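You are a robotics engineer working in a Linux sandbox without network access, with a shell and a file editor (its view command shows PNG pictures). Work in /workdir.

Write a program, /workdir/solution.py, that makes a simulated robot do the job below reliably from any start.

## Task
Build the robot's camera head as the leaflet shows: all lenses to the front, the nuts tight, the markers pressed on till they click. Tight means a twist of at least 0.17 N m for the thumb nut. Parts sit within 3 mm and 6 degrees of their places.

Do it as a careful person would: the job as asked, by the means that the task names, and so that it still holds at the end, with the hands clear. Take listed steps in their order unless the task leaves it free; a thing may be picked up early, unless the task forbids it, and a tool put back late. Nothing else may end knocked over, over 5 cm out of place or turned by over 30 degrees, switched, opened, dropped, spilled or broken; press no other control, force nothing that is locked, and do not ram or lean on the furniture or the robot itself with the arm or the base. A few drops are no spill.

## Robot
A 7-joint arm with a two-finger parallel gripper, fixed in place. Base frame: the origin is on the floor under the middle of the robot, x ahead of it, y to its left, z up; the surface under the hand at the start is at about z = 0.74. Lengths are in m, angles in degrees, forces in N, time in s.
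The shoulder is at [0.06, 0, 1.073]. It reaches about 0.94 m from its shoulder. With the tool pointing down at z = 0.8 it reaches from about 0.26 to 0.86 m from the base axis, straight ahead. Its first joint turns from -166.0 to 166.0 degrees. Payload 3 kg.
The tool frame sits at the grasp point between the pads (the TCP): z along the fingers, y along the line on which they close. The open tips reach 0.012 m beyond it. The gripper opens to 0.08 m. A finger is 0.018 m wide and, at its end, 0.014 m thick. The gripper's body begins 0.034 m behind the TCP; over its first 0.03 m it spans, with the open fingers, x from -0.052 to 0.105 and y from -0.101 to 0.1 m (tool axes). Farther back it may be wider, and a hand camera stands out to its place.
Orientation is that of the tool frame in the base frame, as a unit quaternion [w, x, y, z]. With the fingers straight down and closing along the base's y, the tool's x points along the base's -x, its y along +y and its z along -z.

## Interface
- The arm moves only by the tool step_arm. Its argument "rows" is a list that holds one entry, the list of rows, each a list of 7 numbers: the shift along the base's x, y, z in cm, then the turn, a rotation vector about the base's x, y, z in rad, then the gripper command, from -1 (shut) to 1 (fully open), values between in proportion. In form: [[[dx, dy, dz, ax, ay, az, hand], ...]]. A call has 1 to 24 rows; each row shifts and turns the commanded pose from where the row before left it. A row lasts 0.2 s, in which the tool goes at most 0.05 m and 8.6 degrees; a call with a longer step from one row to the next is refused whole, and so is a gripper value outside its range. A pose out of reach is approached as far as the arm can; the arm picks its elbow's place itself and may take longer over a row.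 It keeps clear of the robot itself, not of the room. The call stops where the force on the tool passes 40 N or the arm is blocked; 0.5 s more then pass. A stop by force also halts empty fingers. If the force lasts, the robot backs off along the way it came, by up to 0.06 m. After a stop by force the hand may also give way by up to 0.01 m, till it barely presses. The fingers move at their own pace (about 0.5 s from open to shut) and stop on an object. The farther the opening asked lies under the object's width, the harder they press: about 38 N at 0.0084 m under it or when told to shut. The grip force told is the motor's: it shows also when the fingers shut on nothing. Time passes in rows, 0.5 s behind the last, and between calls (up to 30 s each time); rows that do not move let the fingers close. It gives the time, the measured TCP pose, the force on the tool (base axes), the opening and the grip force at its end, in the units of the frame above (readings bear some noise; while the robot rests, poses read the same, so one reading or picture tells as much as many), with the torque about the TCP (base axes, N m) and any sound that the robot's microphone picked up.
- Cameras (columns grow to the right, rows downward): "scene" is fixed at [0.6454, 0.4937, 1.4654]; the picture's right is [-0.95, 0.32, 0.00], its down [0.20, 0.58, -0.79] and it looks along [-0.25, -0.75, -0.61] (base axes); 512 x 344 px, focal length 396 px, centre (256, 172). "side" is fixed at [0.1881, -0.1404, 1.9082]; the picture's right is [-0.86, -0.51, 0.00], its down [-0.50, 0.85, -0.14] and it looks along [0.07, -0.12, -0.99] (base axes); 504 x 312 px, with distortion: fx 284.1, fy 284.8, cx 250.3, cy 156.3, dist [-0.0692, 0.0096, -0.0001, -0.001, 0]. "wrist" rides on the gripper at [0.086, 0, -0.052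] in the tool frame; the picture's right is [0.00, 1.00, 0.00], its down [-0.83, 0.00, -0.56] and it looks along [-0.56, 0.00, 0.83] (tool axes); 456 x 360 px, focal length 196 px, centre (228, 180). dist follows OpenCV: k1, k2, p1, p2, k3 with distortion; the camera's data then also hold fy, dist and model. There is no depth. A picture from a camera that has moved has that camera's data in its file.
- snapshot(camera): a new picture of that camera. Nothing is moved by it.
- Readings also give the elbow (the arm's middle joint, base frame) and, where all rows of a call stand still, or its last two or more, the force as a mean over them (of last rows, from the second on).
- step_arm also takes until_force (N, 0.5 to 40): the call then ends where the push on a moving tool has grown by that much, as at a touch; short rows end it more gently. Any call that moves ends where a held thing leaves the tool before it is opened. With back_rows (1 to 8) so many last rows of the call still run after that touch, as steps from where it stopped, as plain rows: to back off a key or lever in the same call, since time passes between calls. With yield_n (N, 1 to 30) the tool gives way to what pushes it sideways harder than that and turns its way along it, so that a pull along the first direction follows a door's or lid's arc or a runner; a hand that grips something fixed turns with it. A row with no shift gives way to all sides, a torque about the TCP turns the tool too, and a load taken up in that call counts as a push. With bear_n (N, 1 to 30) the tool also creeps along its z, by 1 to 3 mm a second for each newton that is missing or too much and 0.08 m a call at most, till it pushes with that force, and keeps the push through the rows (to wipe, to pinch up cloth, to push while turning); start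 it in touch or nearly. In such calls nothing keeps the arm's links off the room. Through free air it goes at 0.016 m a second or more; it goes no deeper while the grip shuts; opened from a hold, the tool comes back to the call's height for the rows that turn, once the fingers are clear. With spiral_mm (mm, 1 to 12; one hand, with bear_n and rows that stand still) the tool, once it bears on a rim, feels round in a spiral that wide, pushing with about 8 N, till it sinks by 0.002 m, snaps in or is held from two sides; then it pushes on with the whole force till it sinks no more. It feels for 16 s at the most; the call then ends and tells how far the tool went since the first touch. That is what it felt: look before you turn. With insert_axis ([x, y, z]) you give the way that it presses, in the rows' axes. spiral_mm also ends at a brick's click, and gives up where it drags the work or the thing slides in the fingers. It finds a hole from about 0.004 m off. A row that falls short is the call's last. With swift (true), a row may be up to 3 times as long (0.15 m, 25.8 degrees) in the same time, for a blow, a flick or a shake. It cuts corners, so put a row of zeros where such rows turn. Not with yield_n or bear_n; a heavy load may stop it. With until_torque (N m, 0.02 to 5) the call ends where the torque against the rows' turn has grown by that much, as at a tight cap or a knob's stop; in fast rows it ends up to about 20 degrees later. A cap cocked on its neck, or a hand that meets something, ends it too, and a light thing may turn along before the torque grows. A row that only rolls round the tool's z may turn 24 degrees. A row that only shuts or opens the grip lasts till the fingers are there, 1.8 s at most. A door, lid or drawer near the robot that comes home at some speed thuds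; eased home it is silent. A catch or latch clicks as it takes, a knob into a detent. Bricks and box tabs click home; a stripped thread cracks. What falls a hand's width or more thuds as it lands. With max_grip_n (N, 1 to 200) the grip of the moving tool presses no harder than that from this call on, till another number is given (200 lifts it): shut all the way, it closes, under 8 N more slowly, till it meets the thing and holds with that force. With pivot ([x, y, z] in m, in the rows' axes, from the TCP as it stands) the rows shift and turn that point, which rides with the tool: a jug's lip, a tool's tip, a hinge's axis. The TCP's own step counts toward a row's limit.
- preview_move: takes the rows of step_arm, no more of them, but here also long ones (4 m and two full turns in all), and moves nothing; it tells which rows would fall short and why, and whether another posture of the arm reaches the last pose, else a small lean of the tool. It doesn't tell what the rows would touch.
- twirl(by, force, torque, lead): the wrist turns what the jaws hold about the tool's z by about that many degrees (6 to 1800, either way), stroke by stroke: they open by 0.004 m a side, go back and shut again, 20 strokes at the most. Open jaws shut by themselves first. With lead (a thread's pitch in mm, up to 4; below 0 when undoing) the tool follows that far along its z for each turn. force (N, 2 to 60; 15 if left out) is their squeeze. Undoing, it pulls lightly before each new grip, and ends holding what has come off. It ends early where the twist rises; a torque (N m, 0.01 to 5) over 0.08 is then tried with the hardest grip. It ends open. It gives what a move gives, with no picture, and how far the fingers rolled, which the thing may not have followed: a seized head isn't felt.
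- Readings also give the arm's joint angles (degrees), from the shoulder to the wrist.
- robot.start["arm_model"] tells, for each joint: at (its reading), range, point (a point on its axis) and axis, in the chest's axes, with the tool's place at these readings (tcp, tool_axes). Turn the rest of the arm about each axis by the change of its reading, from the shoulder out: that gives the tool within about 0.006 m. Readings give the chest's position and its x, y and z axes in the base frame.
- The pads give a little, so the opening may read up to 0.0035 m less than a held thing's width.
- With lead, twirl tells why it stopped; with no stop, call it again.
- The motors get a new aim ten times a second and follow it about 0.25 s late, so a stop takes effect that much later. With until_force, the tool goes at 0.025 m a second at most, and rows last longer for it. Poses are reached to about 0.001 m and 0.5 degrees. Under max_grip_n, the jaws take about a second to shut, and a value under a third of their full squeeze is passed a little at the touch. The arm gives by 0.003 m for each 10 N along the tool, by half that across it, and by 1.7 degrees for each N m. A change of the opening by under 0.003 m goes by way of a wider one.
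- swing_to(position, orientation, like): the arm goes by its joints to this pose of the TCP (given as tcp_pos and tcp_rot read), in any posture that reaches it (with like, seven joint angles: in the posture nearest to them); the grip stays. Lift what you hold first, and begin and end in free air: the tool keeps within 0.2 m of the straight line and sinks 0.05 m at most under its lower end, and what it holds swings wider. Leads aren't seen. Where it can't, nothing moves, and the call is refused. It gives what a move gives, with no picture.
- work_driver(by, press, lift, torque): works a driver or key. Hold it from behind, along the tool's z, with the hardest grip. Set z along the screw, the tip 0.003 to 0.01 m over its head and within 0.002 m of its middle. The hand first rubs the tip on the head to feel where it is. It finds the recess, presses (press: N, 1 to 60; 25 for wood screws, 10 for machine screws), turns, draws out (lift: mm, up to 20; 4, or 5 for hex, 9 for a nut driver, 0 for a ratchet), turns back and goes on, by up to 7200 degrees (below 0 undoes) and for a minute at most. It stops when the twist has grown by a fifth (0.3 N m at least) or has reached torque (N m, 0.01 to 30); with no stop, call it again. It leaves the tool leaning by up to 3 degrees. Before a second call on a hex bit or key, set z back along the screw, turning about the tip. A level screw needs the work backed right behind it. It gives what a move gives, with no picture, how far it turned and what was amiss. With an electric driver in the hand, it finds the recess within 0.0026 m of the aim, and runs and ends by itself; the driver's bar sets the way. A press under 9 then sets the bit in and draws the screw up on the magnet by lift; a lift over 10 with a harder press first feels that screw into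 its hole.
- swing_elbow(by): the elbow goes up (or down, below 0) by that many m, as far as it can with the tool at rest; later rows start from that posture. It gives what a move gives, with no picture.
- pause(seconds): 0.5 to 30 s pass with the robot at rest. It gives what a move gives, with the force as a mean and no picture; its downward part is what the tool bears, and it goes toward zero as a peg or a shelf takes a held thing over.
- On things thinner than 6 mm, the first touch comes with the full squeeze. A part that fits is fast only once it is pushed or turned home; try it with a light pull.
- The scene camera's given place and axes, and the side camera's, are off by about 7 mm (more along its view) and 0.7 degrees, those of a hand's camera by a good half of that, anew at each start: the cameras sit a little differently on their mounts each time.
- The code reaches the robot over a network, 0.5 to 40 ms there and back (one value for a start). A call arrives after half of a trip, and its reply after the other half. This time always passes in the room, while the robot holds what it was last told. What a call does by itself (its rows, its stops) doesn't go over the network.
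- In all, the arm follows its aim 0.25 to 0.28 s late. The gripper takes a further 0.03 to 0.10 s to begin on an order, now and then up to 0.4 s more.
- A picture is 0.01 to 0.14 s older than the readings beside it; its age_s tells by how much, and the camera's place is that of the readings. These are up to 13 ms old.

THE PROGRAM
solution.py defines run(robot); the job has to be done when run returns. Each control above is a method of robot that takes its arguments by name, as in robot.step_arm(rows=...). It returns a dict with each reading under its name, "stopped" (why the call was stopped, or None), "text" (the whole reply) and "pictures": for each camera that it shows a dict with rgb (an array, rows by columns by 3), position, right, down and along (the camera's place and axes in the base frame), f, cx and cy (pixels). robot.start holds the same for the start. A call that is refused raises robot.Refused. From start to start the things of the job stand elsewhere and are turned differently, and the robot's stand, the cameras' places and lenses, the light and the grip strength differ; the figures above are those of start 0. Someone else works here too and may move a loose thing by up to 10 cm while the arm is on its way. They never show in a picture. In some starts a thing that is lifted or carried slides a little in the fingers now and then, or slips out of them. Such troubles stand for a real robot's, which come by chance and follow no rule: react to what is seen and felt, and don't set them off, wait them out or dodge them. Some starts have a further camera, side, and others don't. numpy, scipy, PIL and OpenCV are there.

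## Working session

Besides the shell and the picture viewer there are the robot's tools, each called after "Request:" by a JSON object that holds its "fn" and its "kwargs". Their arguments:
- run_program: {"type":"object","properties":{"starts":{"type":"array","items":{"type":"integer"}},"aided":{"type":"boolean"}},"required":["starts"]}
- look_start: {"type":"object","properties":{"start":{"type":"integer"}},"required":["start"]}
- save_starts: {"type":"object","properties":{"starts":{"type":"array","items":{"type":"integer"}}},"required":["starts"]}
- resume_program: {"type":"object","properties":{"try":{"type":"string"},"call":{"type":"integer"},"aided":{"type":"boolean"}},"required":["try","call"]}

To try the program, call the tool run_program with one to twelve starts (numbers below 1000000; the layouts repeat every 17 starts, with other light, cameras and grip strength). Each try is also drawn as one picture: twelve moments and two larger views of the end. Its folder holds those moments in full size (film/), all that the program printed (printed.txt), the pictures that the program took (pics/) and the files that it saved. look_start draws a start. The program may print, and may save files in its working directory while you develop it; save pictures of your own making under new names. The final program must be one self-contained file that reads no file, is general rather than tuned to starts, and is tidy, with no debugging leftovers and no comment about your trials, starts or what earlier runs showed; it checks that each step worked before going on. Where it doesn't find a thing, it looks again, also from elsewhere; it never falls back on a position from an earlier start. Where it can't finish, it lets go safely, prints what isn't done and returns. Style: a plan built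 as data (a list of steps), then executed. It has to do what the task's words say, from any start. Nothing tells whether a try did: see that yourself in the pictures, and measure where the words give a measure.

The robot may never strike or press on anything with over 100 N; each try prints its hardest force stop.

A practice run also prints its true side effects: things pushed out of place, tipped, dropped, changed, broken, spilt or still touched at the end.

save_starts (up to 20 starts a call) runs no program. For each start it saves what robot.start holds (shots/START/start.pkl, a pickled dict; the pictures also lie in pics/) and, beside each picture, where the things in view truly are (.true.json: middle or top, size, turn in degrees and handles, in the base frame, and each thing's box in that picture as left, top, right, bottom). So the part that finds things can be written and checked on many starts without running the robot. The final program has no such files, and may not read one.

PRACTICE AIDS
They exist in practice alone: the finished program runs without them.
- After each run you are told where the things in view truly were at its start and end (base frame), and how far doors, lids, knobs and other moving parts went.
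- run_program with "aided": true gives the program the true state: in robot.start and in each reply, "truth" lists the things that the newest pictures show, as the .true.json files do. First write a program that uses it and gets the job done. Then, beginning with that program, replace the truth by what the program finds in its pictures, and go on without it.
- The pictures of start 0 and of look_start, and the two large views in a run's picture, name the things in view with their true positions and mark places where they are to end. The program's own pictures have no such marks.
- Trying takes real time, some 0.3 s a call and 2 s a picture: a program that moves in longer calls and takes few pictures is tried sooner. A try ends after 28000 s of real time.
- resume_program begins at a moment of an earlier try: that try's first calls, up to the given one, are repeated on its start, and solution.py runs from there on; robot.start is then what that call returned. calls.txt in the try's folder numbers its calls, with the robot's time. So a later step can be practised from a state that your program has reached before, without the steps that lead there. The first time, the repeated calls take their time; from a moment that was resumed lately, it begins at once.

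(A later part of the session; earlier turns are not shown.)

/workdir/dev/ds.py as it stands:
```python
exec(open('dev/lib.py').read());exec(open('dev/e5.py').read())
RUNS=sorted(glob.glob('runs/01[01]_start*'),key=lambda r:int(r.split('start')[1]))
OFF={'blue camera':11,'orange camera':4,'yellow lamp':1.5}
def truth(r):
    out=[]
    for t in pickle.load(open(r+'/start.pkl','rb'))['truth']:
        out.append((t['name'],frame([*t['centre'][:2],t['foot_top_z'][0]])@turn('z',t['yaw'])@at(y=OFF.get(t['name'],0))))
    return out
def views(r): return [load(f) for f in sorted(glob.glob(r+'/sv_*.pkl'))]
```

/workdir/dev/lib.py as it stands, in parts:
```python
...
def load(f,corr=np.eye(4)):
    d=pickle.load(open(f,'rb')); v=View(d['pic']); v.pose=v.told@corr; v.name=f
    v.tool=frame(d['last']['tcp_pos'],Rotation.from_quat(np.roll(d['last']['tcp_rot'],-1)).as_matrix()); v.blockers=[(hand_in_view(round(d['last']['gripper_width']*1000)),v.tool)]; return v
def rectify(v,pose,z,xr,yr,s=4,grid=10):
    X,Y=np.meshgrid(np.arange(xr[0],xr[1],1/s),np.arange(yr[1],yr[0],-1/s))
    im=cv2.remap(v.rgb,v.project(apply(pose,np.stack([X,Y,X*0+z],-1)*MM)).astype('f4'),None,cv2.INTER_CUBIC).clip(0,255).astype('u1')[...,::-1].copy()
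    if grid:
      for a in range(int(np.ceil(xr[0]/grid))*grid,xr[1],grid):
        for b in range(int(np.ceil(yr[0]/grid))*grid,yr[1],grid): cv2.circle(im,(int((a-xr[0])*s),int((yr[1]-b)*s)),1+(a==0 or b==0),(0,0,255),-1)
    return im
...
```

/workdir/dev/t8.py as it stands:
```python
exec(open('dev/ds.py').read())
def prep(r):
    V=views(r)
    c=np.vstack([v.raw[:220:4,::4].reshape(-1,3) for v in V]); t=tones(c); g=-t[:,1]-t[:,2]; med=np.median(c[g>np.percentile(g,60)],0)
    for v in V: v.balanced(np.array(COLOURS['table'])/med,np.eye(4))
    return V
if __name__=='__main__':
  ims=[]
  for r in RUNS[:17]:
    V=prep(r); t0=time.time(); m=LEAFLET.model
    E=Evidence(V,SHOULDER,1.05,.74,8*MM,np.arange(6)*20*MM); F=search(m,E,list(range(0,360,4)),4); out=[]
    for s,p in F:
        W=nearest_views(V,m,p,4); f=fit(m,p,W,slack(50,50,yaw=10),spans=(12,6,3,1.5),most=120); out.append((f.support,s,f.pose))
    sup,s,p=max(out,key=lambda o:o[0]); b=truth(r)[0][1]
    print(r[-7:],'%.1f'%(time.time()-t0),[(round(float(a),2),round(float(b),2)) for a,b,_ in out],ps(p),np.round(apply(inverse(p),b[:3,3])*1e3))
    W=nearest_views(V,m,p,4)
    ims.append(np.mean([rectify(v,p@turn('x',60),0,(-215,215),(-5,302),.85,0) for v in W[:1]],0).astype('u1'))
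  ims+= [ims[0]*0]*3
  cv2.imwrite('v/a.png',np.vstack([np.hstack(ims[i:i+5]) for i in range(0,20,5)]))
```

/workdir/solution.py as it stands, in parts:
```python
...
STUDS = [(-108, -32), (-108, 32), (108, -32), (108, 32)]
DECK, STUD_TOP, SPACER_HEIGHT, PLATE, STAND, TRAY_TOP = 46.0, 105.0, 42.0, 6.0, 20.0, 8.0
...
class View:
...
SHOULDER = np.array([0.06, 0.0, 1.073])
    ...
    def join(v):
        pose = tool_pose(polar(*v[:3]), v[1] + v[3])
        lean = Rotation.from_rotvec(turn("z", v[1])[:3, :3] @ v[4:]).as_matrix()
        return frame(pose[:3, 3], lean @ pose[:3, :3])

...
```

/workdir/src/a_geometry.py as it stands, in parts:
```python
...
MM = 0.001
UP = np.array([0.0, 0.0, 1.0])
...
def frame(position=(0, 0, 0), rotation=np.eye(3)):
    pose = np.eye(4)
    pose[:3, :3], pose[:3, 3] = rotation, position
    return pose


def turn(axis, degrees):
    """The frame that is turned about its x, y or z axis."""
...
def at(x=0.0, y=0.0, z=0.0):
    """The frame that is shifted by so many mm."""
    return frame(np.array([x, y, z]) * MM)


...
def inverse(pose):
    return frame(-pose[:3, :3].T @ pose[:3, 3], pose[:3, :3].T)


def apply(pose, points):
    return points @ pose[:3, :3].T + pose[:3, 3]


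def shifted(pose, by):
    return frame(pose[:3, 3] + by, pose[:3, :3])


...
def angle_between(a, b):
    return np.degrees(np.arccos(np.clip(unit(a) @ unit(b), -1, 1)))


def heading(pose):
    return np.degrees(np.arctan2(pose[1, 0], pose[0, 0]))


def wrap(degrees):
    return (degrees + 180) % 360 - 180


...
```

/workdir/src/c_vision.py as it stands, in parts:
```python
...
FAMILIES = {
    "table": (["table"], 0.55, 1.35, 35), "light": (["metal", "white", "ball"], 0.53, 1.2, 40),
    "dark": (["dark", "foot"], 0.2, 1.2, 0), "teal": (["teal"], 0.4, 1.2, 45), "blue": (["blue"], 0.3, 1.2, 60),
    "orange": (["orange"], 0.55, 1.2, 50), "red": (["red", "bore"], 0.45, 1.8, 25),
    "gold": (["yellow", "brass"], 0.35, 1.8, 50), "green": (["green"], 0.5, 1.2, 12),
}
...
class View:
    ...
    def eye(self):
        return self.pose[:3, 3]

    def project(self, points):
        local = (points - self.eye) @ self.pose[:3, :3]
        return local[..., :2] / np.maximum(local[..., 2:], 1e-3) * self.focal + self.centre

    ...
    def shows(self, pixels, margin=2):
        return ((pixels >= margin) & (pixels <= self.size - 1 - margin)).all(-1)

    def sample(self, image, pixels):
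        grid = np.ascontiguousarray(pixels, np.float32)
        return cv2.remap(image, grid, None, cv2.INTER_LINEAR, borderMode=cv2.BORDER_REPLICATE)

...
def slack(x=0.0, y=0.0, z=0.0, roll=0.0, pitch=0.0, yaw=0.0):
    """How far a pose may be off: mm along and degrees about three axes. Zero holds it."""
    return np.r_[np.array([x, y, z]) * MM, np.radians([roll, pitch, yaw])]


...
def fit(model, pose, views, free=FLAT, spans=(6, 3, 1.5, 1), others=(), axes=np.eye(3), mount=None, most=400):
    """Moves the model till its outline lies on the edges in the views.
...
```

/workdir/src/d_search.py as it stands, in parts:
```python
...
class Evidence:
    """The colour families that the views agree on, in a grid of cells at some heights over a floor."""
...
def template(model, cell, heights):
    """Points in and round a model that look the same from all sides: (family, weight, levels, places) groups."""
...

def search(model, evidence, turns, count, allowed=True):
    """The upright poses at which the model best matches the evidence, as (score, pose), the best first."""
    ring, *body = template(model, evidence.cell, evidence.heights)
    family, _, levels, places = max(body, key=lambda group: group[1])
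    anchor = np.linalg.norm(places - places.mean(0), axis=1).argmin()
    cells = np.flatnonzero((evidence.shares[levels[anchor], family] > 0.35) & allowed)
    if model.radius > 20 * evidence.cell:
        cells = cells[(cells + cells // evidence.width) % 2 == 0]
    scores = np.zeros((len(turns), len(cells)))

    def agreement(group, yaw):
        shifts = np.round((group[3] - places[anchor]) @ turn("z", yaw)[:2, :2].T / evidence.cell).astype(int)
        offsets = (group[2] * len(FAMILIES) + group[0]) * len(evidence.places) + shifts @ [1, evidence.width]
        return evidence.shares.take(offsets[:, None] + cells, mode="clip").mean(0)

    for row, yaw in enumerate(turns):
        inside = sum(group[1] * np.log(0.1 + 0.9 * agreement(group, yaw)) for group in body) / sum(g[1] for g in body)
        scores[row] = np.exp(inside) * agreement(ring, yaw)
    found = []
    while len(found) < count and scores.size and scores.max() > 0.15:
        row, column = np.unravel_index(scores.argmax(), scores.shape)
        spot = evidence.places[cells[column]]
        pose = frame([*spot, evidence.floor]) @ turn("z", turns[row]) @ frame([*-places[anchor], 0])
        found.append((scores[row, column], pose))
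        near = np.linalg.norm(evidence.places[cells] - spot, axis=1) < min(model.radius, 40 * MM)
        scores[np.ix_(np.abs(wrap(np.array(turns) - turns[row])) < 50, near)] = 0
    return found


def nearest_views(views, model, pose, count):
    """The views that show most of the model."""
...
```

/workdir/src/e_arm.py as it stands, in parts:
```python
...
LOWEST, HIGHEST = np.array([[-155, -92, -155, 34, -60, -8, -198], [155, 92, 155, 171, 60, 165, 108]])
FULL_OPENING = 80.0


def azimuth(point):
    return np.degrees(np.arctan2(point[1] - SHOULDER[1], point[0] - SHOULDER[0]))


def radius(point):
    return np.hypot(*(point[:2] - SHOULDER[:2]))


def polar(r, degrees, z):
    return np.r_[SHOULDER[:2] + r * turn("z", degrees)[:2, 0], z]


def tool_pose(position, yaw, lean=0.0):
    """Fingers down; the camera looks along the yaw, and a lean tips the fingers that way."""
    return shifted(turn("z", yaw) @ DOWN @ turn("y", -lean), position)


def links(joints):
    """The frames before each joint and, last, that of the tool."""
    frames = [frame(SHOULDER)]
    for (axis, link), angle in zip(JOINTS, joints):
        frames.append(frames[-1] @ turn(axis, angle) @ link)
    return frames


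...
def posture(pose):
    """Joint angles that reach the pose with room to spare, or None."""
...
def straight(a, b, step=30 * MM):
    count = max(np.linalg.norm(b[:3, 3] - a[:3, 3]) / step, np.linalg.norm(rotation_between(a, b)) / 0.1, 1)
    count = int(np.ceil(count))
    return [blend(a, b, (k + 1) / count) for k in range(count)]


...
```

View /workdir/start0/pics/000_scene.png

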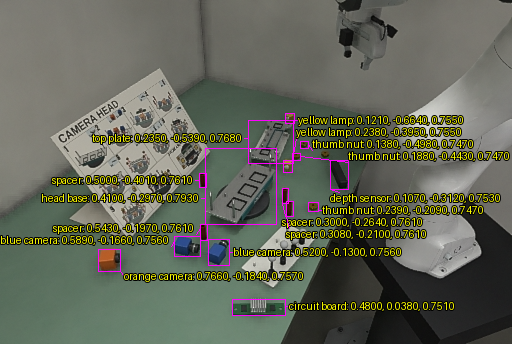

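View /workdir/v/a.png

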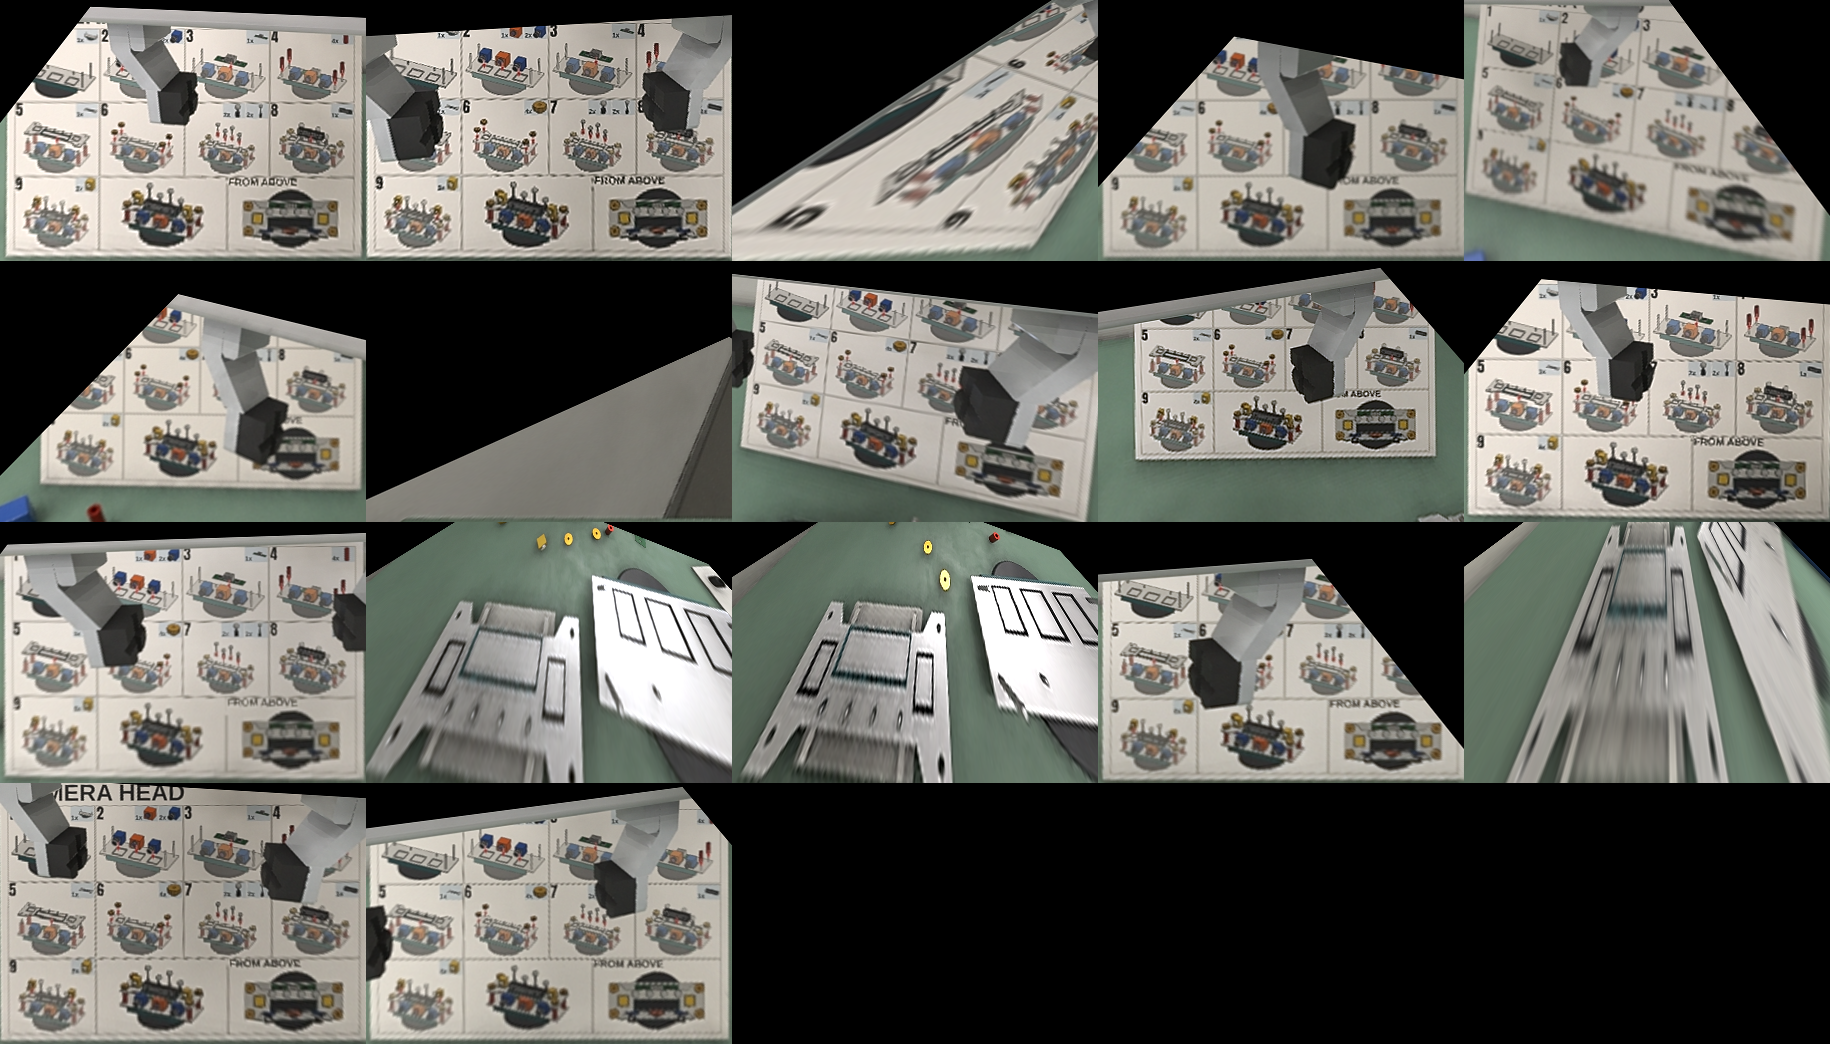

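```bash
cd /workdir && ls runs runs/010_start0 runs/011_start1 && python -c "
import pickle
d=pickle.load(open('runs/010_start0/start.pkl','rb'))
for t in d['truth']: print(t)
"; cat runs/010_start0/calls.txt | head -50
```

```text
runs:
002_start1
003_start1
005_start1
006_start1
007_start1
007_start18
007_start35
008_start1
009_start1
010_start0
010_start2
010_start3
010_start4
010_start5
010_start6
010_start7
010_start8
010_start9
011_start1
011_start10
011_start11
011_start12
011_start13
011_start14
011_start15
011_start16
011_start26

runs/010_start0:
calls.txt
film
film.png
pics
printed.txt
solution.py
start.pkl
sv_00.pkl
sv_01.pkl
sv_02.pkl
sv_03.pkl
sv_04.pkl
sv_05.pkl
sv_06.pkl
sv_07.pkl
sv_08.pkl
sv_09.pkl

runs/011_start1:
calls.txt
film
film.png
pics
printed.txt
solution.py
start.pkl
sv_00.pkl
sv_01.pkl
sv_02.pkl
sv_03.pkl
sv_04.pkl
sv_05.pkl
sv_06.pkl
sv_07.pkl
sv_08.pkl
sv_09.pkl
sv_10.pkl
sv_11.pkl
{'name': 'head base', 'centre': [0.41, -0.297, 0.793], 'size': [0.24, 0.148, 0.105], 'yaw': -135.0, 'tilt': 0, 'foot_top_z': [0.74, 0.845]}
{'name': 'blue camera', 'centre': [0.52, -0.13, 0.756], 'size': [0.03, 0.056, 0.032], 'yaw': -45.0, 'tilt': 0, 'foot_top_z': [0.74, 0.772]}
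{'name': 'blue camera', 'centre': [0.589, -0.166, 0.756], 'size': [0.03, 0.056, 0.032], 'yaw': -124.0, 'tilt': 0, 'foot_top_z': [0.74, 0.772]}
{'name': 'orange camera', 'centre': [0.766, -0.184, 0.757], 'size': [0.036, 0.042, 0.034], 'yaw': -101.0, 'tilt': 0, 'foot_top_z': [0.74, 0.774]}
{'name': 'circuit board', 'centre': [0.48, 0.038, 0.751], 'size': [0.11, 0.026, 0.022], 'yaw': 162.0, 'tilt': 0, 'foot_top_z': [0.74, 0.762]}
{'name': 'spacer', 'centre': [0.3, -0.264, 0.761], 'size': [0.015, 0.015, 0.042], 'yaw': -115.0, 'tilt': 0, 'foot_top_z': [0.74, 0.782]}
{'name': 'spacer', 'centre': [0.5, -0.401, 0.761], 'size': [0.015, 0.015, 0.042], 'yaw': 124.0, 'tilt': 0, 'foot_top_z': [0.74, 0.782]}
{'name': 'spacer', 'centre': [0.543, -0.197, 0.761], 'size': [0.015, 0.015, 0.042], 'yaw': -118.0, 'tilt': 0, 'foot_top_z': [0.74, 0.782]}
{'name': 'spacer', 'centre': [0.308, -0.21, 0.761], 'size': [0.015, 0.015, 0.042], 'yaw': 134.0, 'tilt': 0, 'foot_top_z': [0.74, 0.782]}
{'name': 'top plate', 'centre': [0.235, -0.539, 0.768], 'size': [0.24, 0.088, 0.016], 'yaw': -125.0, 'tilt': 0, 'foot_top_z': [0.76, 0.776]}
{'name': 'depth sensor', 'centre': [0.107, -0.312, 0.753], 'size': [0.11, 0.024, 0.027], 'yaw': -103.0, 'tilt': 0, 'foot_top_z': [0.74, 0.767]}
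{'name': 'yellow lamp', 'centre': [0.238, -0.395, 0.755], 'size': [0.022, 0.025, 0.03], 'yaw': 144.0, 'tilt': 0, 'foot_top_z': [0.74, 0.77]}
{'name': 'yellow lamp', 'centre': [0.121, -0.664, 0.755], 'size': [0.022, 0.025, 0.03], 'yaw': 117.0, 'tilt': 0, 'foot_top_z': [0.74, 0.77]}
{'name': 'thumb nut', 'centre': [0.239, -0.209, 0.747], 'size': [0.024, 0.024, 0.015], 'yaw': 134.0, 'tilt': 0, 'foot_top_z': [0.74, 0.755]}
{'name': 'thumb nut', 'centre': [0.188, -0.443, 0.747], 'size': [0.024, 0.024, 0.015], 'yaw': -99.0, 'tilt': 0, 'foot_top_z': [0.74, 0.755]}
{'name': 'thumb nut', 'centre': [0.138, -0.498, 0.747], 'size': [0.024, 0.024, 0.015], 'yaw': -158.0, 'tilt': 0, 'foot_top_z': [0.74, 0.755]}
1 3.2 s step_arm
2 3.2 s snapshot
3 4.3 s step_arm
4 5.8 s swing_to
5 5.8 s snapshot
6 7.1 s step_arm
7 7.1 s snapshot
8 8.2 s step_arm
9 9.5 s swing_to
10 9.5 s snapshot
11 10.8 s step_arm
12 10.8 s snapshot
13 12.5 s step_arm
14 12.5 s snapshot
15 14.1 s step_arm
16 14.1 s snapshot
17 15.6 s step_arm
18 15.6 s snapshot
19 17.5 s step_arm
20 18.6 s swing_to
21 18.6 s snapshot
22 20.2 s step_arm
23 20.2 s snapshot
```

```bash
cd /workdir && python - <<'EOF'
s=open('src/d_search.py').read()
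s=s.replace('''def search(model, evidence, turns, count, allowed=True):
    """The upright poses at which the model best matches the evidence, as (score, pose), the best first."""
    ring, *body = template(model, evidence.cell, evidence.heights)
''','''def leaflet_template():
    """The leaflet is told by its lower edge: table before and beside it, paper behind it."""
    def group(family, xs, ys):
        places = np.array(list(itertools.product(xs, ys))) * MM
        return list(FAMILIES).index(family), np.sqrt(len(places)), np.zeros(len(places), int), places

    along = range(-200, 201, 20)
    return [group("table", along, (-10,)), group("light", along, (10, 22)),
            group("table", (-226,), range(-12, 13, 3)), group("table", (226,), range(-12, 13, 3))]


def search(model, evidence, turns, count, allowed=True):
    """The upright poses at which the model best matches the evidence, as (score, pose), the best first."""
    ring, *body = leaflet_template() if model is LEAFLET.model else template(model, evidence.cell, evidence.heights)
''')
open('src/d_search.py','w').write(s)
s=open('dev/t8.py').read()
s=s.replace("E=Evidence(V,SHOULDER,1.05,.74,8*MM,np.arange(6)*20*MM); F=search(m,E,list(range(0,360,4)),4)","E=Evidence(V,SHOULDER,1.1,.74,6*MM,[0]); F=search(m,E,list(range(0,360,3)),3)")
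s=s.replace("spans=(12,6,3,1.5)","spans=(6,3,1.5)").replace("np.round(apply(inverse(p),b[:3,3])*1e3))","np.round(apply(inverse(p),b[:3,3])*1e3),round(wrap(heading(p)-heading(b))),round(wrap(heading(p)+90-azimuth(p[:3,3]))))")
open('dev/t8.py','w').write(s)
EOF
python dev/t8.py
```

```text
_start0 0.3 [(0.81, 0.91), (0.43, 0.8), (0.15, 0.75)] [582.19 -401.74 740.00 | 0.00 0.00 -131.76] [  37. -198.    0.] 3 -4
_start1 0.4 [(0.53, 0.85), (0.35, 0.78), (0.33, 0.77)] [747.47 -21.85 740.00 | 0.00 0.00 -99.41] [   3. -216.    0.] 93 -8
_start2 0.3 [(0.63, 0.89), (0.49, 0.83), (0.53, 0.82)] [588.38 606.80 740.00 | 0.00 0.00 -40.09] [ -67. -148.    0.] -8 1
_start3 0.3 [(0.67, 0.89), (0.49, 0.8), (0.4, 0.78)] [657.44 495.07 740.00 | 0.00 0.00 -41.84] [ -52. -206.    0.] -79 9
_start4 0.4 [(0.76, 0.91), (0.48, 0.81), (0.5, 0.81)] [710.07 -1.71 740.00 | 0.00 0.00 -83.79] [ -42. -220.    0.] 99 6
_start5 0.3 [(0.55, 0.87), (0.36, 0.81), (0.37, 0.79)] [691.13 490.00 740.00 | 0.00 0.00 -39.49] [ -45. -181.    0.] 7 13
_start6 0.3 [(0.53, 0.81), (0.38, 0.78), (0.39, 0.74)] [706.14 590.38 740.00 | 0.00 0.00 -57.76] [  98. -186.    0.] 70 -10
_start7 0.3 [(0.72, 0.88), (0.46, 0.79), (0.52, 0.78)] [673.78 418.88 740.00 | 0.00 0.00 -48.23] [-100. -143.    0.] 163 7
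_start8 0.4 [(0.94, 0.9), (0.44, 0.81), (0.38, 0.77)] [602.52 530.73 740.00 | 0.00 0.00 -54.57] [  -3. -204.    0.] -13 -9
_start9 0.3 [(0.7, 0.86), (0.45, 0.77), (0.41, 0.74)] [62.65 704.62 740.00 | 0.00 0.00 0.94] [  26. -157.    0.] 180 1
start10 0.4 [(0.55, 0.87), (0.32, 0.8), (0.27, 0.76)] [458.06 537.07 740.00 | 0.00 0.00 -45.53] [ -16. -183.    0.] -75 -9
start11 0.4 [(0.79, 0.89), (0.49, 0.82), (0.53, 0.82)] [555.62 584.08 740.00 | 0.00 0.00 -40.15] [ -27. -205.    0.] 5 0
start12 0.3 [(0.81, 0.88), (0.57, 0.79), (0.44, 0.78)] [474.83 646.52 740.00 | 0.00 0.00 -44.34] [  89. -194.    0.] 1 -12
start13 0.3 [(0.63, 0.89), (0.45, 0.81), (0.47, 0.79)] [621.89 509.90 740.00 | 0.00 0.00 -39.28] [-142. -221.    0.] 108 9
start14 0.3 [(0.53, 0.86), (0.36, 0.79), (0.33, 0.78)] [633.23 566.67 740.00 | 0.00 0.00 -33.67] [ -25. -162.    0.] 2 12
start15 0.4 [(0.68, 0.84), (0.53, 0.8), (0.45, 0.8)] [698.64 20.56 740.00 | 0.00 0.00 -79.50] [  68. -195.    0.] 25 9
start16 0.4 [(0.77, 0.89), (0.41, 0.78), (0.41, 0.78)] [742.86 37.01 740.00 | 0.00 0.00 -100.02] [  33. -157.    0.] -8 -13
```

```bash
cd /workdir && cat > dev/t9.py <<'EOF'
__name__='x'
exec(open('dev/t8.py').read())
ims=[]
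for r in RUNS[:17]:
    V=prep(r); m=LEAFLET.model
    E=Evidence(V,SHOULDER,1.1,.74,6*MM,[0]); s,p=search(m,E,list(range(0,360,3)),1)[0]
    W=nearest_views(V,m,p,4); p=fit(m,p,W,slack(50,50,yaw=10),spans=(6,3,1.5),most=120).pose
    P=p@turn('x',60); q=apply(P,np.array([[-60,10,0],[60,10,0],[-60,90,0],[60,90,0],[0,50,0]])*MM)
    def w(v):
        px=v.project(q); return (v.shows(px)*v.sample(v.unblocked,px[None])[0]).mean()**3/np.linalg.norm(v.eye-q[4])
    v=max(V,key=w)
    ims.append(rectify(v,P,0,(-70,70),(0,95),2.2,0))
ims+= [ims[0]*0]
cv2.imwrite('v/a.png',np.vstack([np.hstack(ims[i:i+6]) for i in range(0,18,6)]))
EOF
python dev/t9.py
```

```text
(no output)
```

View /workdir/v/a.png

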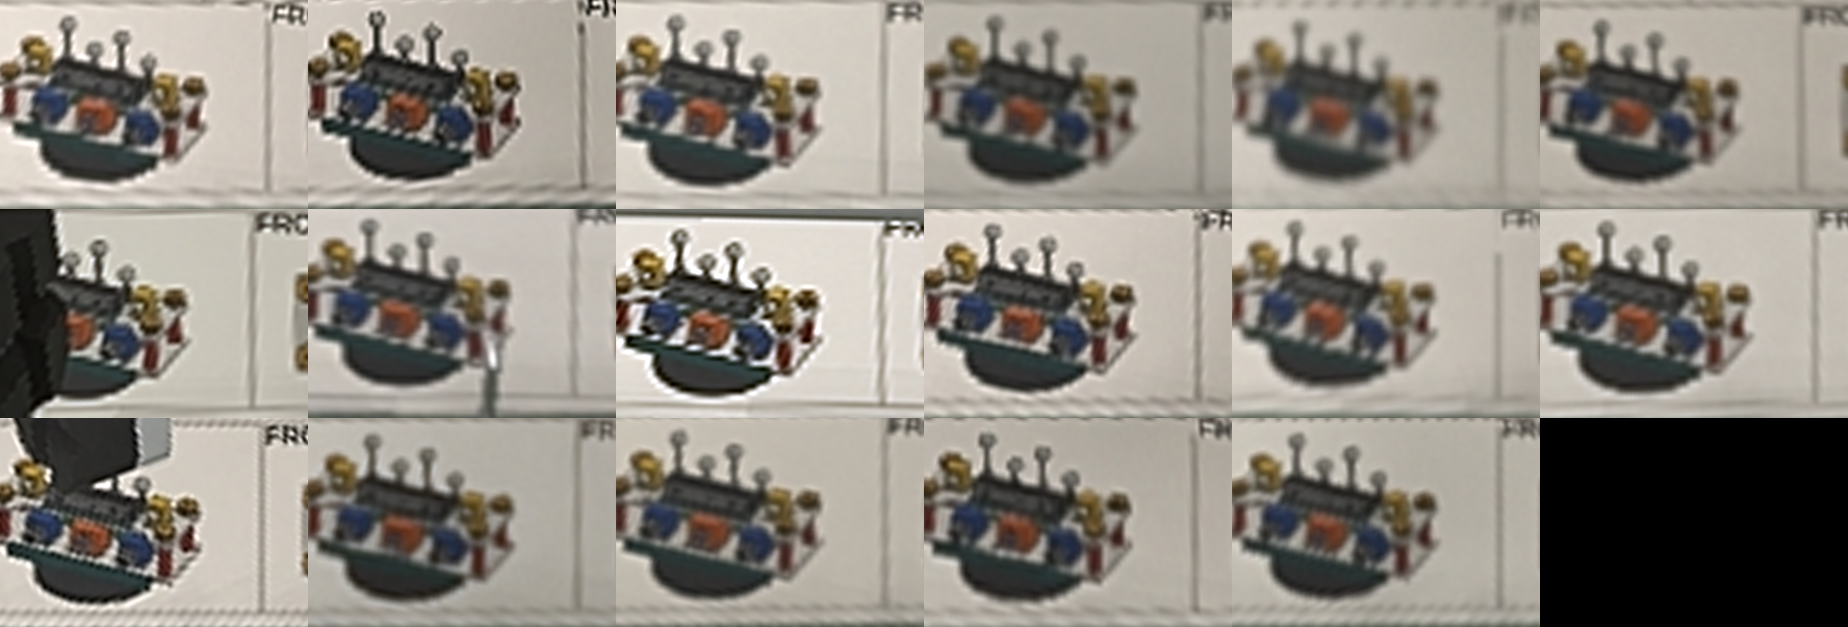

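```bash
cd /workdir
df -h /workdir | tail -1; python - <<'EOF'
import pickle,glob,json,numpy as np
for f in sorted(glob.glob('shots/*/start.pkl'))[:40:3]:
    d=pickle.load(open(f,'rb')); t=json.load(open(glob.glob(f[:-9]+'pics/*scene*.true.json')[0]))
    t=t if isinstance(t,list) else t.get('things',t)
    a=d['arm_model']
    print(f,[x['foot_top_z'][0] for x in t if x['name']=='head base'],d['chest position'],d['tcp_pos'],d['joint angles'])
print(d['arm_model'])
EOF
cat runs/011_start26/printed.txt | head -20; ls runs/010_start0/pics | head -5; cat runs/010_start0/pics/*wrist.json | head -c 600
```

```text
/dev/vda        252G  1.9G   80G   3% /
shots/0/start.pkl [0.74] [-0.0, -0.0, 1.0729] [0.0435, -0.4149, 1.0636] [-90.9, -22.5, -1.3, 143.4, -0.6, 59.1, -91.8]
shots/103/start.pkl [0.74] [-0.0, -0.0001, 1.0731] [0.378, -0.1511, 0.9941] [-15.0, -29.4, -11.0, 159.6, -7.1, 49.5, -20.0]
shots/120/start.pkl [0.74] [-0.0, 0.0001, 1.0731] [0.3907, -0.1359, 1.0191] [-21.4, -30.3, -0.9, 156.7, -0.6, 53.7, -21.9]
shots/14/start.pkl [0.74] [-0.0, -0.0, 1.0728] [0.3651, 0.0943, 1.0717] [53.3, -49.9, -32.0, 155.6, -25.4, 71.5, 40.0]
shots/16/start.pkl [0.74] [-0.0001, -0.0001, 1.0729] [0.4061, -0.0761, 1.0859] [-10.8, -35.6, -1.4, 150.3, -0.9, 65.4, -11.6]
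shots/19/start.pkl [0.74] [0.0, -0.0001, 1.073] [0.4393, 0.206, 1.0307] [27.2, -17.2, 1.3, 143.6, 0.5, 53.6, 28.1]
shots/21/start.pkl [0.74] [0.0001, 0.0001, 1.0731] [0.3924, 0.121, 1.0466] [24.7, -33.6, -4.6, 154.7, -2.9, 58.8, 22.4]
shots/24/start.pkl [0.74] [0.0, -0.0, 1.0729] [0.3333, 0.4499, 1.0604] [58.2, -3.0, 0.5, 123.7, 0.0, 59.2, 58.7]
shots/27/start.pkl [0.74] [0.0002, 0.0002, 1.0731] [-0.0473, 0.4288, 1.0042] [56.9, -18.8, 46.6, 143.3, 17.5, 51.2, 90.8]
shots/35/start.pkl [0.74] [0.0, -0.0, 1.0728] [0.3499, -0.2052, 1.0271] [-22.5, -32.3, -12.8, 156.3, -8.2, 55.7, -28.6]
shots/52/start.pkl [0.74] [-0.0002, -0.0, 1.0729] [0.4415, 0.1392, 1.0165] [18.1, -20.6, 1.9, 149.0, 0.8, 51.5, 19.4]
shots/7/start.pkl [0.74] [-0.0001, -0.0002, 1.073] [0.522, -0.0067, 1.0694] [0.0, -14.4, -0.8, 134.8, -0.2, 59.6, -0.6]
shots/9/start.pkl [0.74] [0.0002, -0.0, 1.073] [0.3893, 0.2896, 1.076] [41.1, -19.0, 0.2, 138.3, 0.1, 60.7, 41.2]
{'at': [41.1, -19.0, 0.2, 138.26, 0.07, 60.74, 41.23], 'range': [[-164.0, 164.0], [-99.0, 99.0], [-164.0, 164.0], [6.0, 174.0], [-164.0, 164.0], [-33.0, 179.0], [-209.0, 119.0]], 'point': [[0.06, 0.0, 0.0], [0.06, 0.0, 0.0], [-0.0175, -0.0676, 0.2988], [0.0411, -0.0161, 0.3256], [0.3232, 0.2314, 0.21], [0.3232, 0.2314, 0.21], [0.3894, 0.2894, 0.103]], 'axis': [[0.0, 0.0, 1.0], [-0.6574, 0.7536, 0.0], [-0.2453, -0.214, 0.9455], [-0.6598, 0.7514, -0.0011], [0.6559, 0.5753, -0.4887], [-0.6594, 0.7518, -0.0001], [0.0001, 0.0, -1.0]], 'slides': [False, False, False, False, False, False, False], 'tcp': [0.3894, 0.2895, 0.003], 'tool_axes': [[-1.0, -0.0005, -0.0001], [-0.0005, 1.0, 0.0], [0.0001, 0.0, -1.0]]}
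refused 0.36 136 it found no way there; nothing moved
refused 0.36 116 it found no way there; nothing moved
short 0.36 96.80000000000001 0.0004486860433681462 [92.6, -22.5, 4.0, 142.9, 1.4, 74.4, -1.3]
short 0.62 116.4 0.0009068368452082741 [113.8, 23.3, 3.1, 87.4, -1.2, 84.3, 0.7]
refused 0.62 136 it found no way there; nothing moved
[-0.339, 0.582] 0 0 [122.0, 36.7, 3.0, 88.0, -2.2, 55.4, 1.3] [-0. -0. -1.] [1. 1. 1.] [121.2, 45.7, 3.7, 88.4, -3.5, 45.9, 1.9] [-0.0916, 0.2388, 1.2363]
[-0.339, 0.582] 90 0 [121.2, 36.8, 4.0, 87.9, -2.8, 55.5, -88.5] [-0.  0. -0.] [ 0. -1. -1.] [121.7, 45.8, 3.4, 88.5, -3.2, 45.8, -88.2] [-0.0934, 0.2379, 1.2332]
[-0.339, 0.582] 90 25 [115.9, 38.9, 4.0, 85.3, 25.5, 61.1, -109.1] [-0.  0.  0.] [-0. -1. -1.] [115.8, 47.8, 5.0, 85.7, 27.6, 52.0, -113.0] [-0.0711, 0.2574, 1.2241]
refused 0.54 127 it found no way there; nothing moved
refused 0.54 127 it found no way there; nothing moved
[-0.264, 0.427] 90 25 [117.6, 12.5, 3.9, 126.9, 32.8, 48.2, -119.5] [ 0. -0. -0.] [ 0. -2. -1.] [117.0, 25.1, 5.6, 125.8, 38.6, 38.4, -127.5] [-0.0403, 0.1834, 1.3231]
refused 0.46 140 it found no way there; nothing moved
refused 0.46 140 it found no way there; nothing moved
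refused 0.46 140 it found no way there; nothing moved
000_scene.json
000_scene.png
000_side.json
000_side.png
000_wrist.json
{"position": [-0.0428, -0.4148, 1.1158], "right": [0.001, 1.0, 0.0009], "down": [0.8268, -0.0013, 0.5625], "along": [0.5625, 0.0001, -0.8268], "f": 195.8, "cx": 228.0, "cy": 180.0, "age_s": 0.127}{"position": [0.0701, -0.2898, 1.1239], "right": [0.9996, 0.0306, 0.003], "down": [0.028, -0.9447, 0.3268], "along": [0.0129, -0.3266, -0.9451], "f": 195.8, "cx": 228.0, "cy": 180.0, "age_s": 0.114}{"position": [0.1715, -0.2684, 1.1242], "right": [0.9233, 0.3841, -0.0058], "down": [0.3649, -0.8724, 0.3251], "along": [0.1198, -0.3023, -0.9457], "f": 195.8, "cx": 228.0, "cy": 180.0, "age_s": 0.114}{"pos
```

```bash
cd /workdir && cat > src/f_bench.py <<'EOF'


# ---------------------------------------------------------------- room for the hand

class Thing:
    """One thing on the table. It rides with its host, be that another thing or the arm."""

    def __init__(self, kind, pose, host=None):
        self.kind, self.seated = kind, False
        self.put(pose, host)

    def put(self, pose, host=None):
        self.host, self.local = host, pose if host is None else inverse(host.pose) @ pose

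    @property
    def pose(self):
        return self.local if self.host is None else self.host.pose @ self.local

    @property
    def middle(self):
        return apply(self.pose, self.kind.model.middle)


def hand_boxes(opening):
    """The hand as boxes in tool axes: a range in mm along x, y and z for each."""
    half = opening / 2
    slices = [(9, 0, 15.5, (3, 12)), (9, 0, 17, (-6, 3)), (10, 0, 20, (-13, -6)), (10, 1, 23, (-20, -13)),
              (10.5, 2, 26, (-34, -20))]
    fingers = [((-x, x), (s * (half + inner), s * (half + outer))[::s], z)
               for x, inner, outer, z in slices for s in (-1, 1)]
    return np.array(fingers + [((-21, 21), (-102, 102), (-60, -34)), ((-32, 32), (-102, 102), (-110, -60)),
                               ((-52, -21), (-35, 35), (-85, -46)), ((21, 107), (-20, 20), (-85, -46)),
                               ((-95, 95), (-95, 95), (-270, -110))])


class Room:
    """The table and the things on it, as the hand has to keep clear of them."""

    def __init__(self, things, table):
        self.table = table
        self.points = np.vstack([apply(thing.pose, thing.kind.skin) for thing in things]).astype(np.float32)

    def gap(self, tool, boxes, enough=12.0):
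        """The least distance in mm, up to enough, between the boxes that ride with the tool and all else."""
        lowest = tool[2, 3] + MM * (boxes * tool[2, :3, None]).min(2).sum(1).min()
        local = apply(inverse(tool).astype(np.float32), self.points[self.points[:, 2] > lowest - enough * MM]) / MM
        gap = min(enough, (lowest - self.table) / MM)
        local = local[(np.abs(local[:, :2]) < np.abs(boxes[:, :2]).max() + enough).all(1)]
        for low, high in boxes.transpose(0, 2, 1):
            near = local[(local[:, 2] > low[2] - gap) & (local[:, 2] < high[2] + gap)]
            if len(near):
                gap = min(gap, np.sqrt((np.clip(near, low, high) - near) ** 2 @ np.ones(3)).min())
        return gap


# ---------------------------------------------------------------- planning grasps and ways

Grasp = namedtuple("Grasp", "tool width cost")
Route = namedtuple("Route", "cost grasp pick opening place")
HOVER = 35.0


@functools.cache
def grasps(kind):
    """Every way to hold a part: the tool's pose in the part's own axes."""
    found, part = [], Room([Thing(kind, np.eye(4))], -1.0)
    for grip in kind.grips:
        axis, first = {"x": (np.eye(3)[0], -UP), "y": (np.eye(3)[1], -UP), "z": (UP, np.eye(3)[0])}[grip.axis]
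        for (rank, depth), side, angle in itertools.product(enumerate(grip.depths), (1, -1), range(-180, 180, 6)):
            axes = frame(np.array(grip.middle) * MM, np.c_[np.cross(side * axis, first), side * axis, first])
            tool = axes @ turn("y", angle) @ at(z=-depth)
            if part.gap(tool, hand_boxes(grip.width + 6)) > 2:
                found.append(Grasp(tool, grip.width, grip.cost + 1.5 * rank))
    return found


def lean_of(tool):
    return angle_between(tool[:3, 2], -UP)


def awkwardness(tool, way_out, opening, room):
    """How hard it is to come to this pose along a line: infinite where it is out of reach or there is no room."""
    joints = posture(tool)
    if joints is None or posture(shifted(tool, (HOVER + 15) * MM * way_out)) is None:
        return np.inf
    boxes, gap = hand_boxes(opening), 12.0
    for back in (0, 10, 22, HOVER):
        gap = room.gap(shifted(tool, back * MM * way_out), boxes, gap)
        if gap < 1:
            return np.inf
    return 30 / gap + ((joints[6] + 45) / 110) ** 4 + (joints[4] / 25) ** 2 + abs(joints[2]) / 40


def best_turn(kind, pose, grasp, room, openings, side_leans=(0,)):
    """The best of the like ways to have the part at this pose in that grasp: cost, tool pose and opening."""
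    best = (np.inf, None, None)
    upright = abs(pose[2, 2]) > 0.9
    for side_lean, symmetry in itertools.product(side_leans, kind.turns):
        tool = pose @ symmetry @ grasp.tool @ turn("x", side_lean)
        cost = lean_of(tool) / 4 + abs(side_lean)
        for rank, opening in enumerate(openings):
            if cost + rank + 2.5 < best[0] and lean_of(tool) < 70:
                way_out = pose[:3, 2] if upright and pose[2, 2] > 0 else UP
                total = cost + rank + awkwardness(tool, way_out, grasp.width + opening, room)
                best = min(best, (total, tool, grasp.width + opening), key=lambda option: option[0])
    return best


def plan_route(thing, goals, room):
    """The best grasp with which to take the thing from where it lies to one of the goals, or None."""
    kind, options = thing.kind, []
    for goal, extra in goals:
        for grasp in grasps(kind):
            leans = [min(lean_of(pose @ symmetry @ grasp.tool) for symmetry in kind.turns[::1 if pose[2, 2] < 0.99 else 99])
                     for pose in (thing.pose, goal)]
            if max(leans) < 70:
                options.append((extra + grasp.cost + sum(leans) / 4 + 5, extra, grasp, goal))
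    best = None
    for least, extra, grasp, goal in sorted(options, key=lambda option: option[0])[:150]:
        if best and least >= best.cost:
            break
        side_leans = (0,) if kind.round else (0, 6, -6, 12, -12)
        pick_cost, pick, opening = best_turn(kind, thing.pose, grasp, room, (14, 7), side_leans)
        if pick_cost < np.inf:
            place_cost, place, _ = best_turn(kind, goal, grasp, room, (RELEASE,))
            cost = extra + grasp.cost + pick_cost + place_cost
            if cost < (best.cost if best else np.inf):
                best = Route(cost, grasp, pick, opening, place)
    return best


RELEASE = 5.0


def raised(pose, z):
    """The pose lifted to a height, drawn towards the middle of the arm's reach if need be, with its joints."""
    for share in np.arange(0, 1.01, 0.1):
        place = pose[:3, 3]
        higher = frame(polar(radius(place) + share * (0.55 - radius(place)), azimuth(place), max(z, place[2])), pose[:3, :3])
        joints = posture(higher)
        if joints is not None:
            return higher, joints
    return None, None


def plan_way(start, goal, boxes, room):
    """The lowest clear way between two poses: where to rise to, then the joint angles to swing through."""
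    ends = [min(room.gap(pose, boxes, 10.0) - 2, 8.0) for pose in (start, goal)]
    for z in min(start[2, 3], goal[2, 3]) + np.array([0, 25, 50, 75, 100, 130, 160, 200, 250, 300, 360]) * MM:
        (top, first), (over, last) = raised(start, z), raised(goal, z)
        if top is None or over is None:
            continue
        count = 2 + int(np.abs(last - first) @ [0.5, 0.5, 0.3, 0.3, 0.15, 0.15, 0.1])
        swing = np.linspace(first, last, count)
        checks = [(links(joints)[-1], 18.0) for joints in swing]
        checks += [(pose, ends[0]) for pose in straight(start, top)] + [(pose, ends[1]) for pose in straight(goal, over)]
        if all(room.gap(pose, boxes, need + 1) >= need for pose, need in checks):
            return top, np.linspace(first, last, 2 + int(abs(last[0] - first[0]) / 60))[1:]
    return None


def plan_vantage(point, towards_eye, distance, boxes, room):
    """A pose from which the hand's camera sees the point from about this direction and distance, or None."""
    options = []
    for yaw, lean, off_axis, far in itertools.product(range(0, 360, 15), (-30, -15, 0, 15, 30), (8, 22, 36), (1, 1.4, 2, 3)):
        sight = turn("y", -off_axis)[:3, 2]
        tool = tool_pose(point, yaw, lean) @ at(*-(EYE + far * distance * sight))
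        miss = angle_between(-tool[:3, :3] @ sight, towards_eye)
        roll = wrap(azimuth(tool[:3, 3]) - yaw + 45)
        options.append((miss / 5 + abs(lean) / 12 + abs(off_axis - 22) / 14 + 6 * (far - 1) + (roll / 130) ** 4, tool))
    for _, tool in sorted(options, key=lambda option: option[0]):
        joints = posture(tool)
        if joints is not None and abs(joints[4]) < 35 and room.gap(tool, boxes, 22.0) >= 22:
            return tool
    return None
EOF
python - <<'EOF'
s=open('/workdir/src/e_arm.py').read()
s=s.replace("FULL_OPENING = 80.0\n","FULL_OPENING = 80.0\nEYE = np.array([86.0, 0.0, -52.0])\n")
open('/workdir/src/e_arm.py','w').write(s)
EOF
cat > dev/t10.py <<'EOF'
__name__='x'
exec(open('dev/t8.py').read())
K={'head base':BASE,'top plate':TOP_PLATE,'tray':TRAY,'blue camera':BLUE_CAMERA,'orange camera':ORANGE_CAMERA,'circuit board':BOARD,'spacer':SPACER,'depth sensor':SENSOR,'yellow lamp':LAMP,'thumb nut':NUT}
def world(r):
    V=prep(r); m=LEAFLET.model
    E=Evidence(V,SHOULDER,1.1,.74,6*MM,[0]); s,p=search(m,E,list(range(0,360,3)),1)[0]
    T=[Thing(K[n],q) for n,q in truth(r) if n in K]+[Thing(LEAFLET,p)]
    T+=[Thing(STAND,t.pose@at(z=-20)) for t in T if t.kind is TOP_PLATE]
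    return T
TOP=DECK+SPACER_HEIGHT+PLATE
SEATS=[(BLUE_CAMERA,at(-62,-16,DECK)),(ORANGE_CAMERA,at(0,-16,DECK)),(BLUE_CAMERA,at(62,-16,DECK)),(BOARD,at(0,28,DECK))]+[(SPACER,at(x,y,DECK)) for x,y in STUDS]+[(TOP_PLATE,at(z=TOP-6))]+[(NUT,at(x,y,TOP)) for x,y in STUDS]+[('m',0),(SENSOR,at(0,-11+.6-12,TOP)@turn('x',12)@at(y=12)),(LAMP,at(-84,0,TOP)),(LAMP,at(84,0,TOP))]
for r in [RUNS[int(a)] for a in sys.argv[1:]]:
    T=world(r); base=T[0]; out=[]; t0=time.time()
    for kind,seat in SEATS:
        if kind=='m':
            T+=[Thing(k,base.pose@at(x,18,TOP)) for k,x in ((LONG_MARKER,-54),(SHORT_MARKER,-18),(LONG_MARKER,18),(SHORT_MARKER,54))]; continue
        C=[t for t in T if t.kind is kind and not t.seated]
        if not C: continue
        t=C[0]; t1=time.time(); room=Room([o for o in T if o is not t],.74); R=plan_route(t,[(base.pose@seat,0)],room)
        if R is None: out.append('%s NONE r=%.2f'%(kind.name,radius(t.pose[:3,3])))
        else: out.append('%s %.0f(%d,%d g%.1f)%s'%(kind.name[:3],R.cost,lean_of(R.pick),lean_of(R.place),room.gap(R.place,hand_boxes(R.grasp.width+RELEASE)),' %.1fs'%(time.time()-t1) if time.time()-t1>1 else ''))
        t.put(base.pose@seat); t.seated=True
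    print(r[-7:],'%.0fs'%(time.time()-t0),' '.join(out))
EOF
python dev/t10.py 0 1 4 6 9 13 15
```

```text
_start0 26s blu 19(17,17 g8.5) 1.4s ora 14(0,0 g9.4) 1.2s blu 13(11,11 g6.6) cir 12(0,0 g3.1) spa 9(0,0 g7.1) 1.8s spa 7(0,0 g7.1) spa 19(17,17 g7.1) 6.8s spa 7(0,0 g7.1) top 18(0,0 g2.0) 1.3s thu 18(11,11 g5.1) 1.6s thu 9(0,0 g6.8) 1.7s thu 9(0,0 g6.5) 1.8s depth sensor NONE r=0.32 lamp NONE r=0.43 lam 15(0,0 g2.7)
_start1 14s blu 16(11,11 g7.0) ora 9(0,0 g6.7) blu 10(0,0 g8.5) cir 12(0,0 g3.1) spa 7(0,0 g7.1) spa 7(0,0 g7.1) spa 10(0,0 g7.1) 2.2s spa 7(0,0 g7.1) top 18(0,0 g2.0) thu 9(0,0 g6.5) 1.5s thu 9(0,0 g6.8) 1.4s thu 9(0,0 g6.5) 1.5s depth sensor NONE r=0.71 lam 17(5,5 g3.1) 1.0s lam 15(0,0 g2.7)
_start4 13s blu 10(0,0 g8.5) ora 8(0,0 g6.7) blu 12(0,0 g8.5) cir 12(0,0 g3.1) spa 7(0,0 g7.1) spa 7(0,0 g7.1) spa 10(5,5 g7.1) 2.5s spa 7(0,0 g7.1) top 18(0,0 g2.0) thu 9(0,0 g6.5) 1.0s thu 9(0,0 g6.8) 1.6s thu 9(0,0 g6.5) depth sensor NONE r=0.25 lam 20(11,11 g3.3) 1.4s lam 15(0,0 g2.7)
_start6 18s blu 13(0,0 g8.5) ora 25(23,24 g4.2) blu 16(0,0 g8.5) 1.4s cir 12(0,0 g3.1) spa 7(0,0 g7.1) spa 7(0,0 g7.1) spa 7(0,0 g7.1) spa 7(0,0 g7.1) top 26(17,17 g3.2) thu 9(0,0 g6.5) 1.6s thu 9(0,0 g6.8) 1.7s thu 9(0,0 g6.5) 1.6s depth sensor NONE r=0.47 lam 16(5,5 g3.1) lam 15(0,0 g2.7)
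_start9 55s blu 33(11,0 g8.5) 2.7s ora 8(0,0 g6.7) blu 15(5,5 g4.0) cir 12(0,0 g3.1) spa 7(0,0 g7.1) spa 9(0,0 g7.1) 5.7s spa 23(23,24 g7.1) 31.8s spa 10(5,5 g7.2) 1.3s top 19(0,0 g2.0) thu 9(0,0 g6.5) 1.7s thu 9(0,0 g6.8) 1.8s thu 9(0,0 g6.5) 1.7s depth sensor NONE r=0.40 lam 23(17,17 g3.4) 1.9s lam 16(0,0 g3.2)
start13 13s blu 11(0,0 g8.5) ora 7(0,0 g6.7) blu 13(0,0 g8.5) cir 33(18,17 g3.5) 1.6s spa 7(0,0 g7.1) spa 7(0,0 g7.1) spa 7(0,0 g7.1) spa 7(0,0 g7.1) top 18(0,0 g2.0) thu 9(0,0 g6.5) 2.0s thu 9(0,0 g6.8) 1.3s thu 9(0,0 g6.5) 1.5s depth sensor NONE r=0.58 lam 16(5,5 g3.1) lam 16(0,0 g2.7)
start15 15s blu 14(11,11 g7.0) ora 7(0,0 g6.7) blu 15(0,0 g8.5) cir 12(0,0 g3.1) spa 7(0,0 g7.1) spa 13(11,11 g7.1) spa 7(0,0 g7.1) spa 16(17,17 g7.1) 1.2s top 18(0,0 g2.0) thu 24(17,17 g4.3) 2.2s thu 9(0,0 g6.8) 1.2s thu 9(0,0 g6.5) 1.5s depth sensor NONE r=0.54 lam 18(5,5 g3.1) lam 15(0,0 g2.7) 1.1s
```

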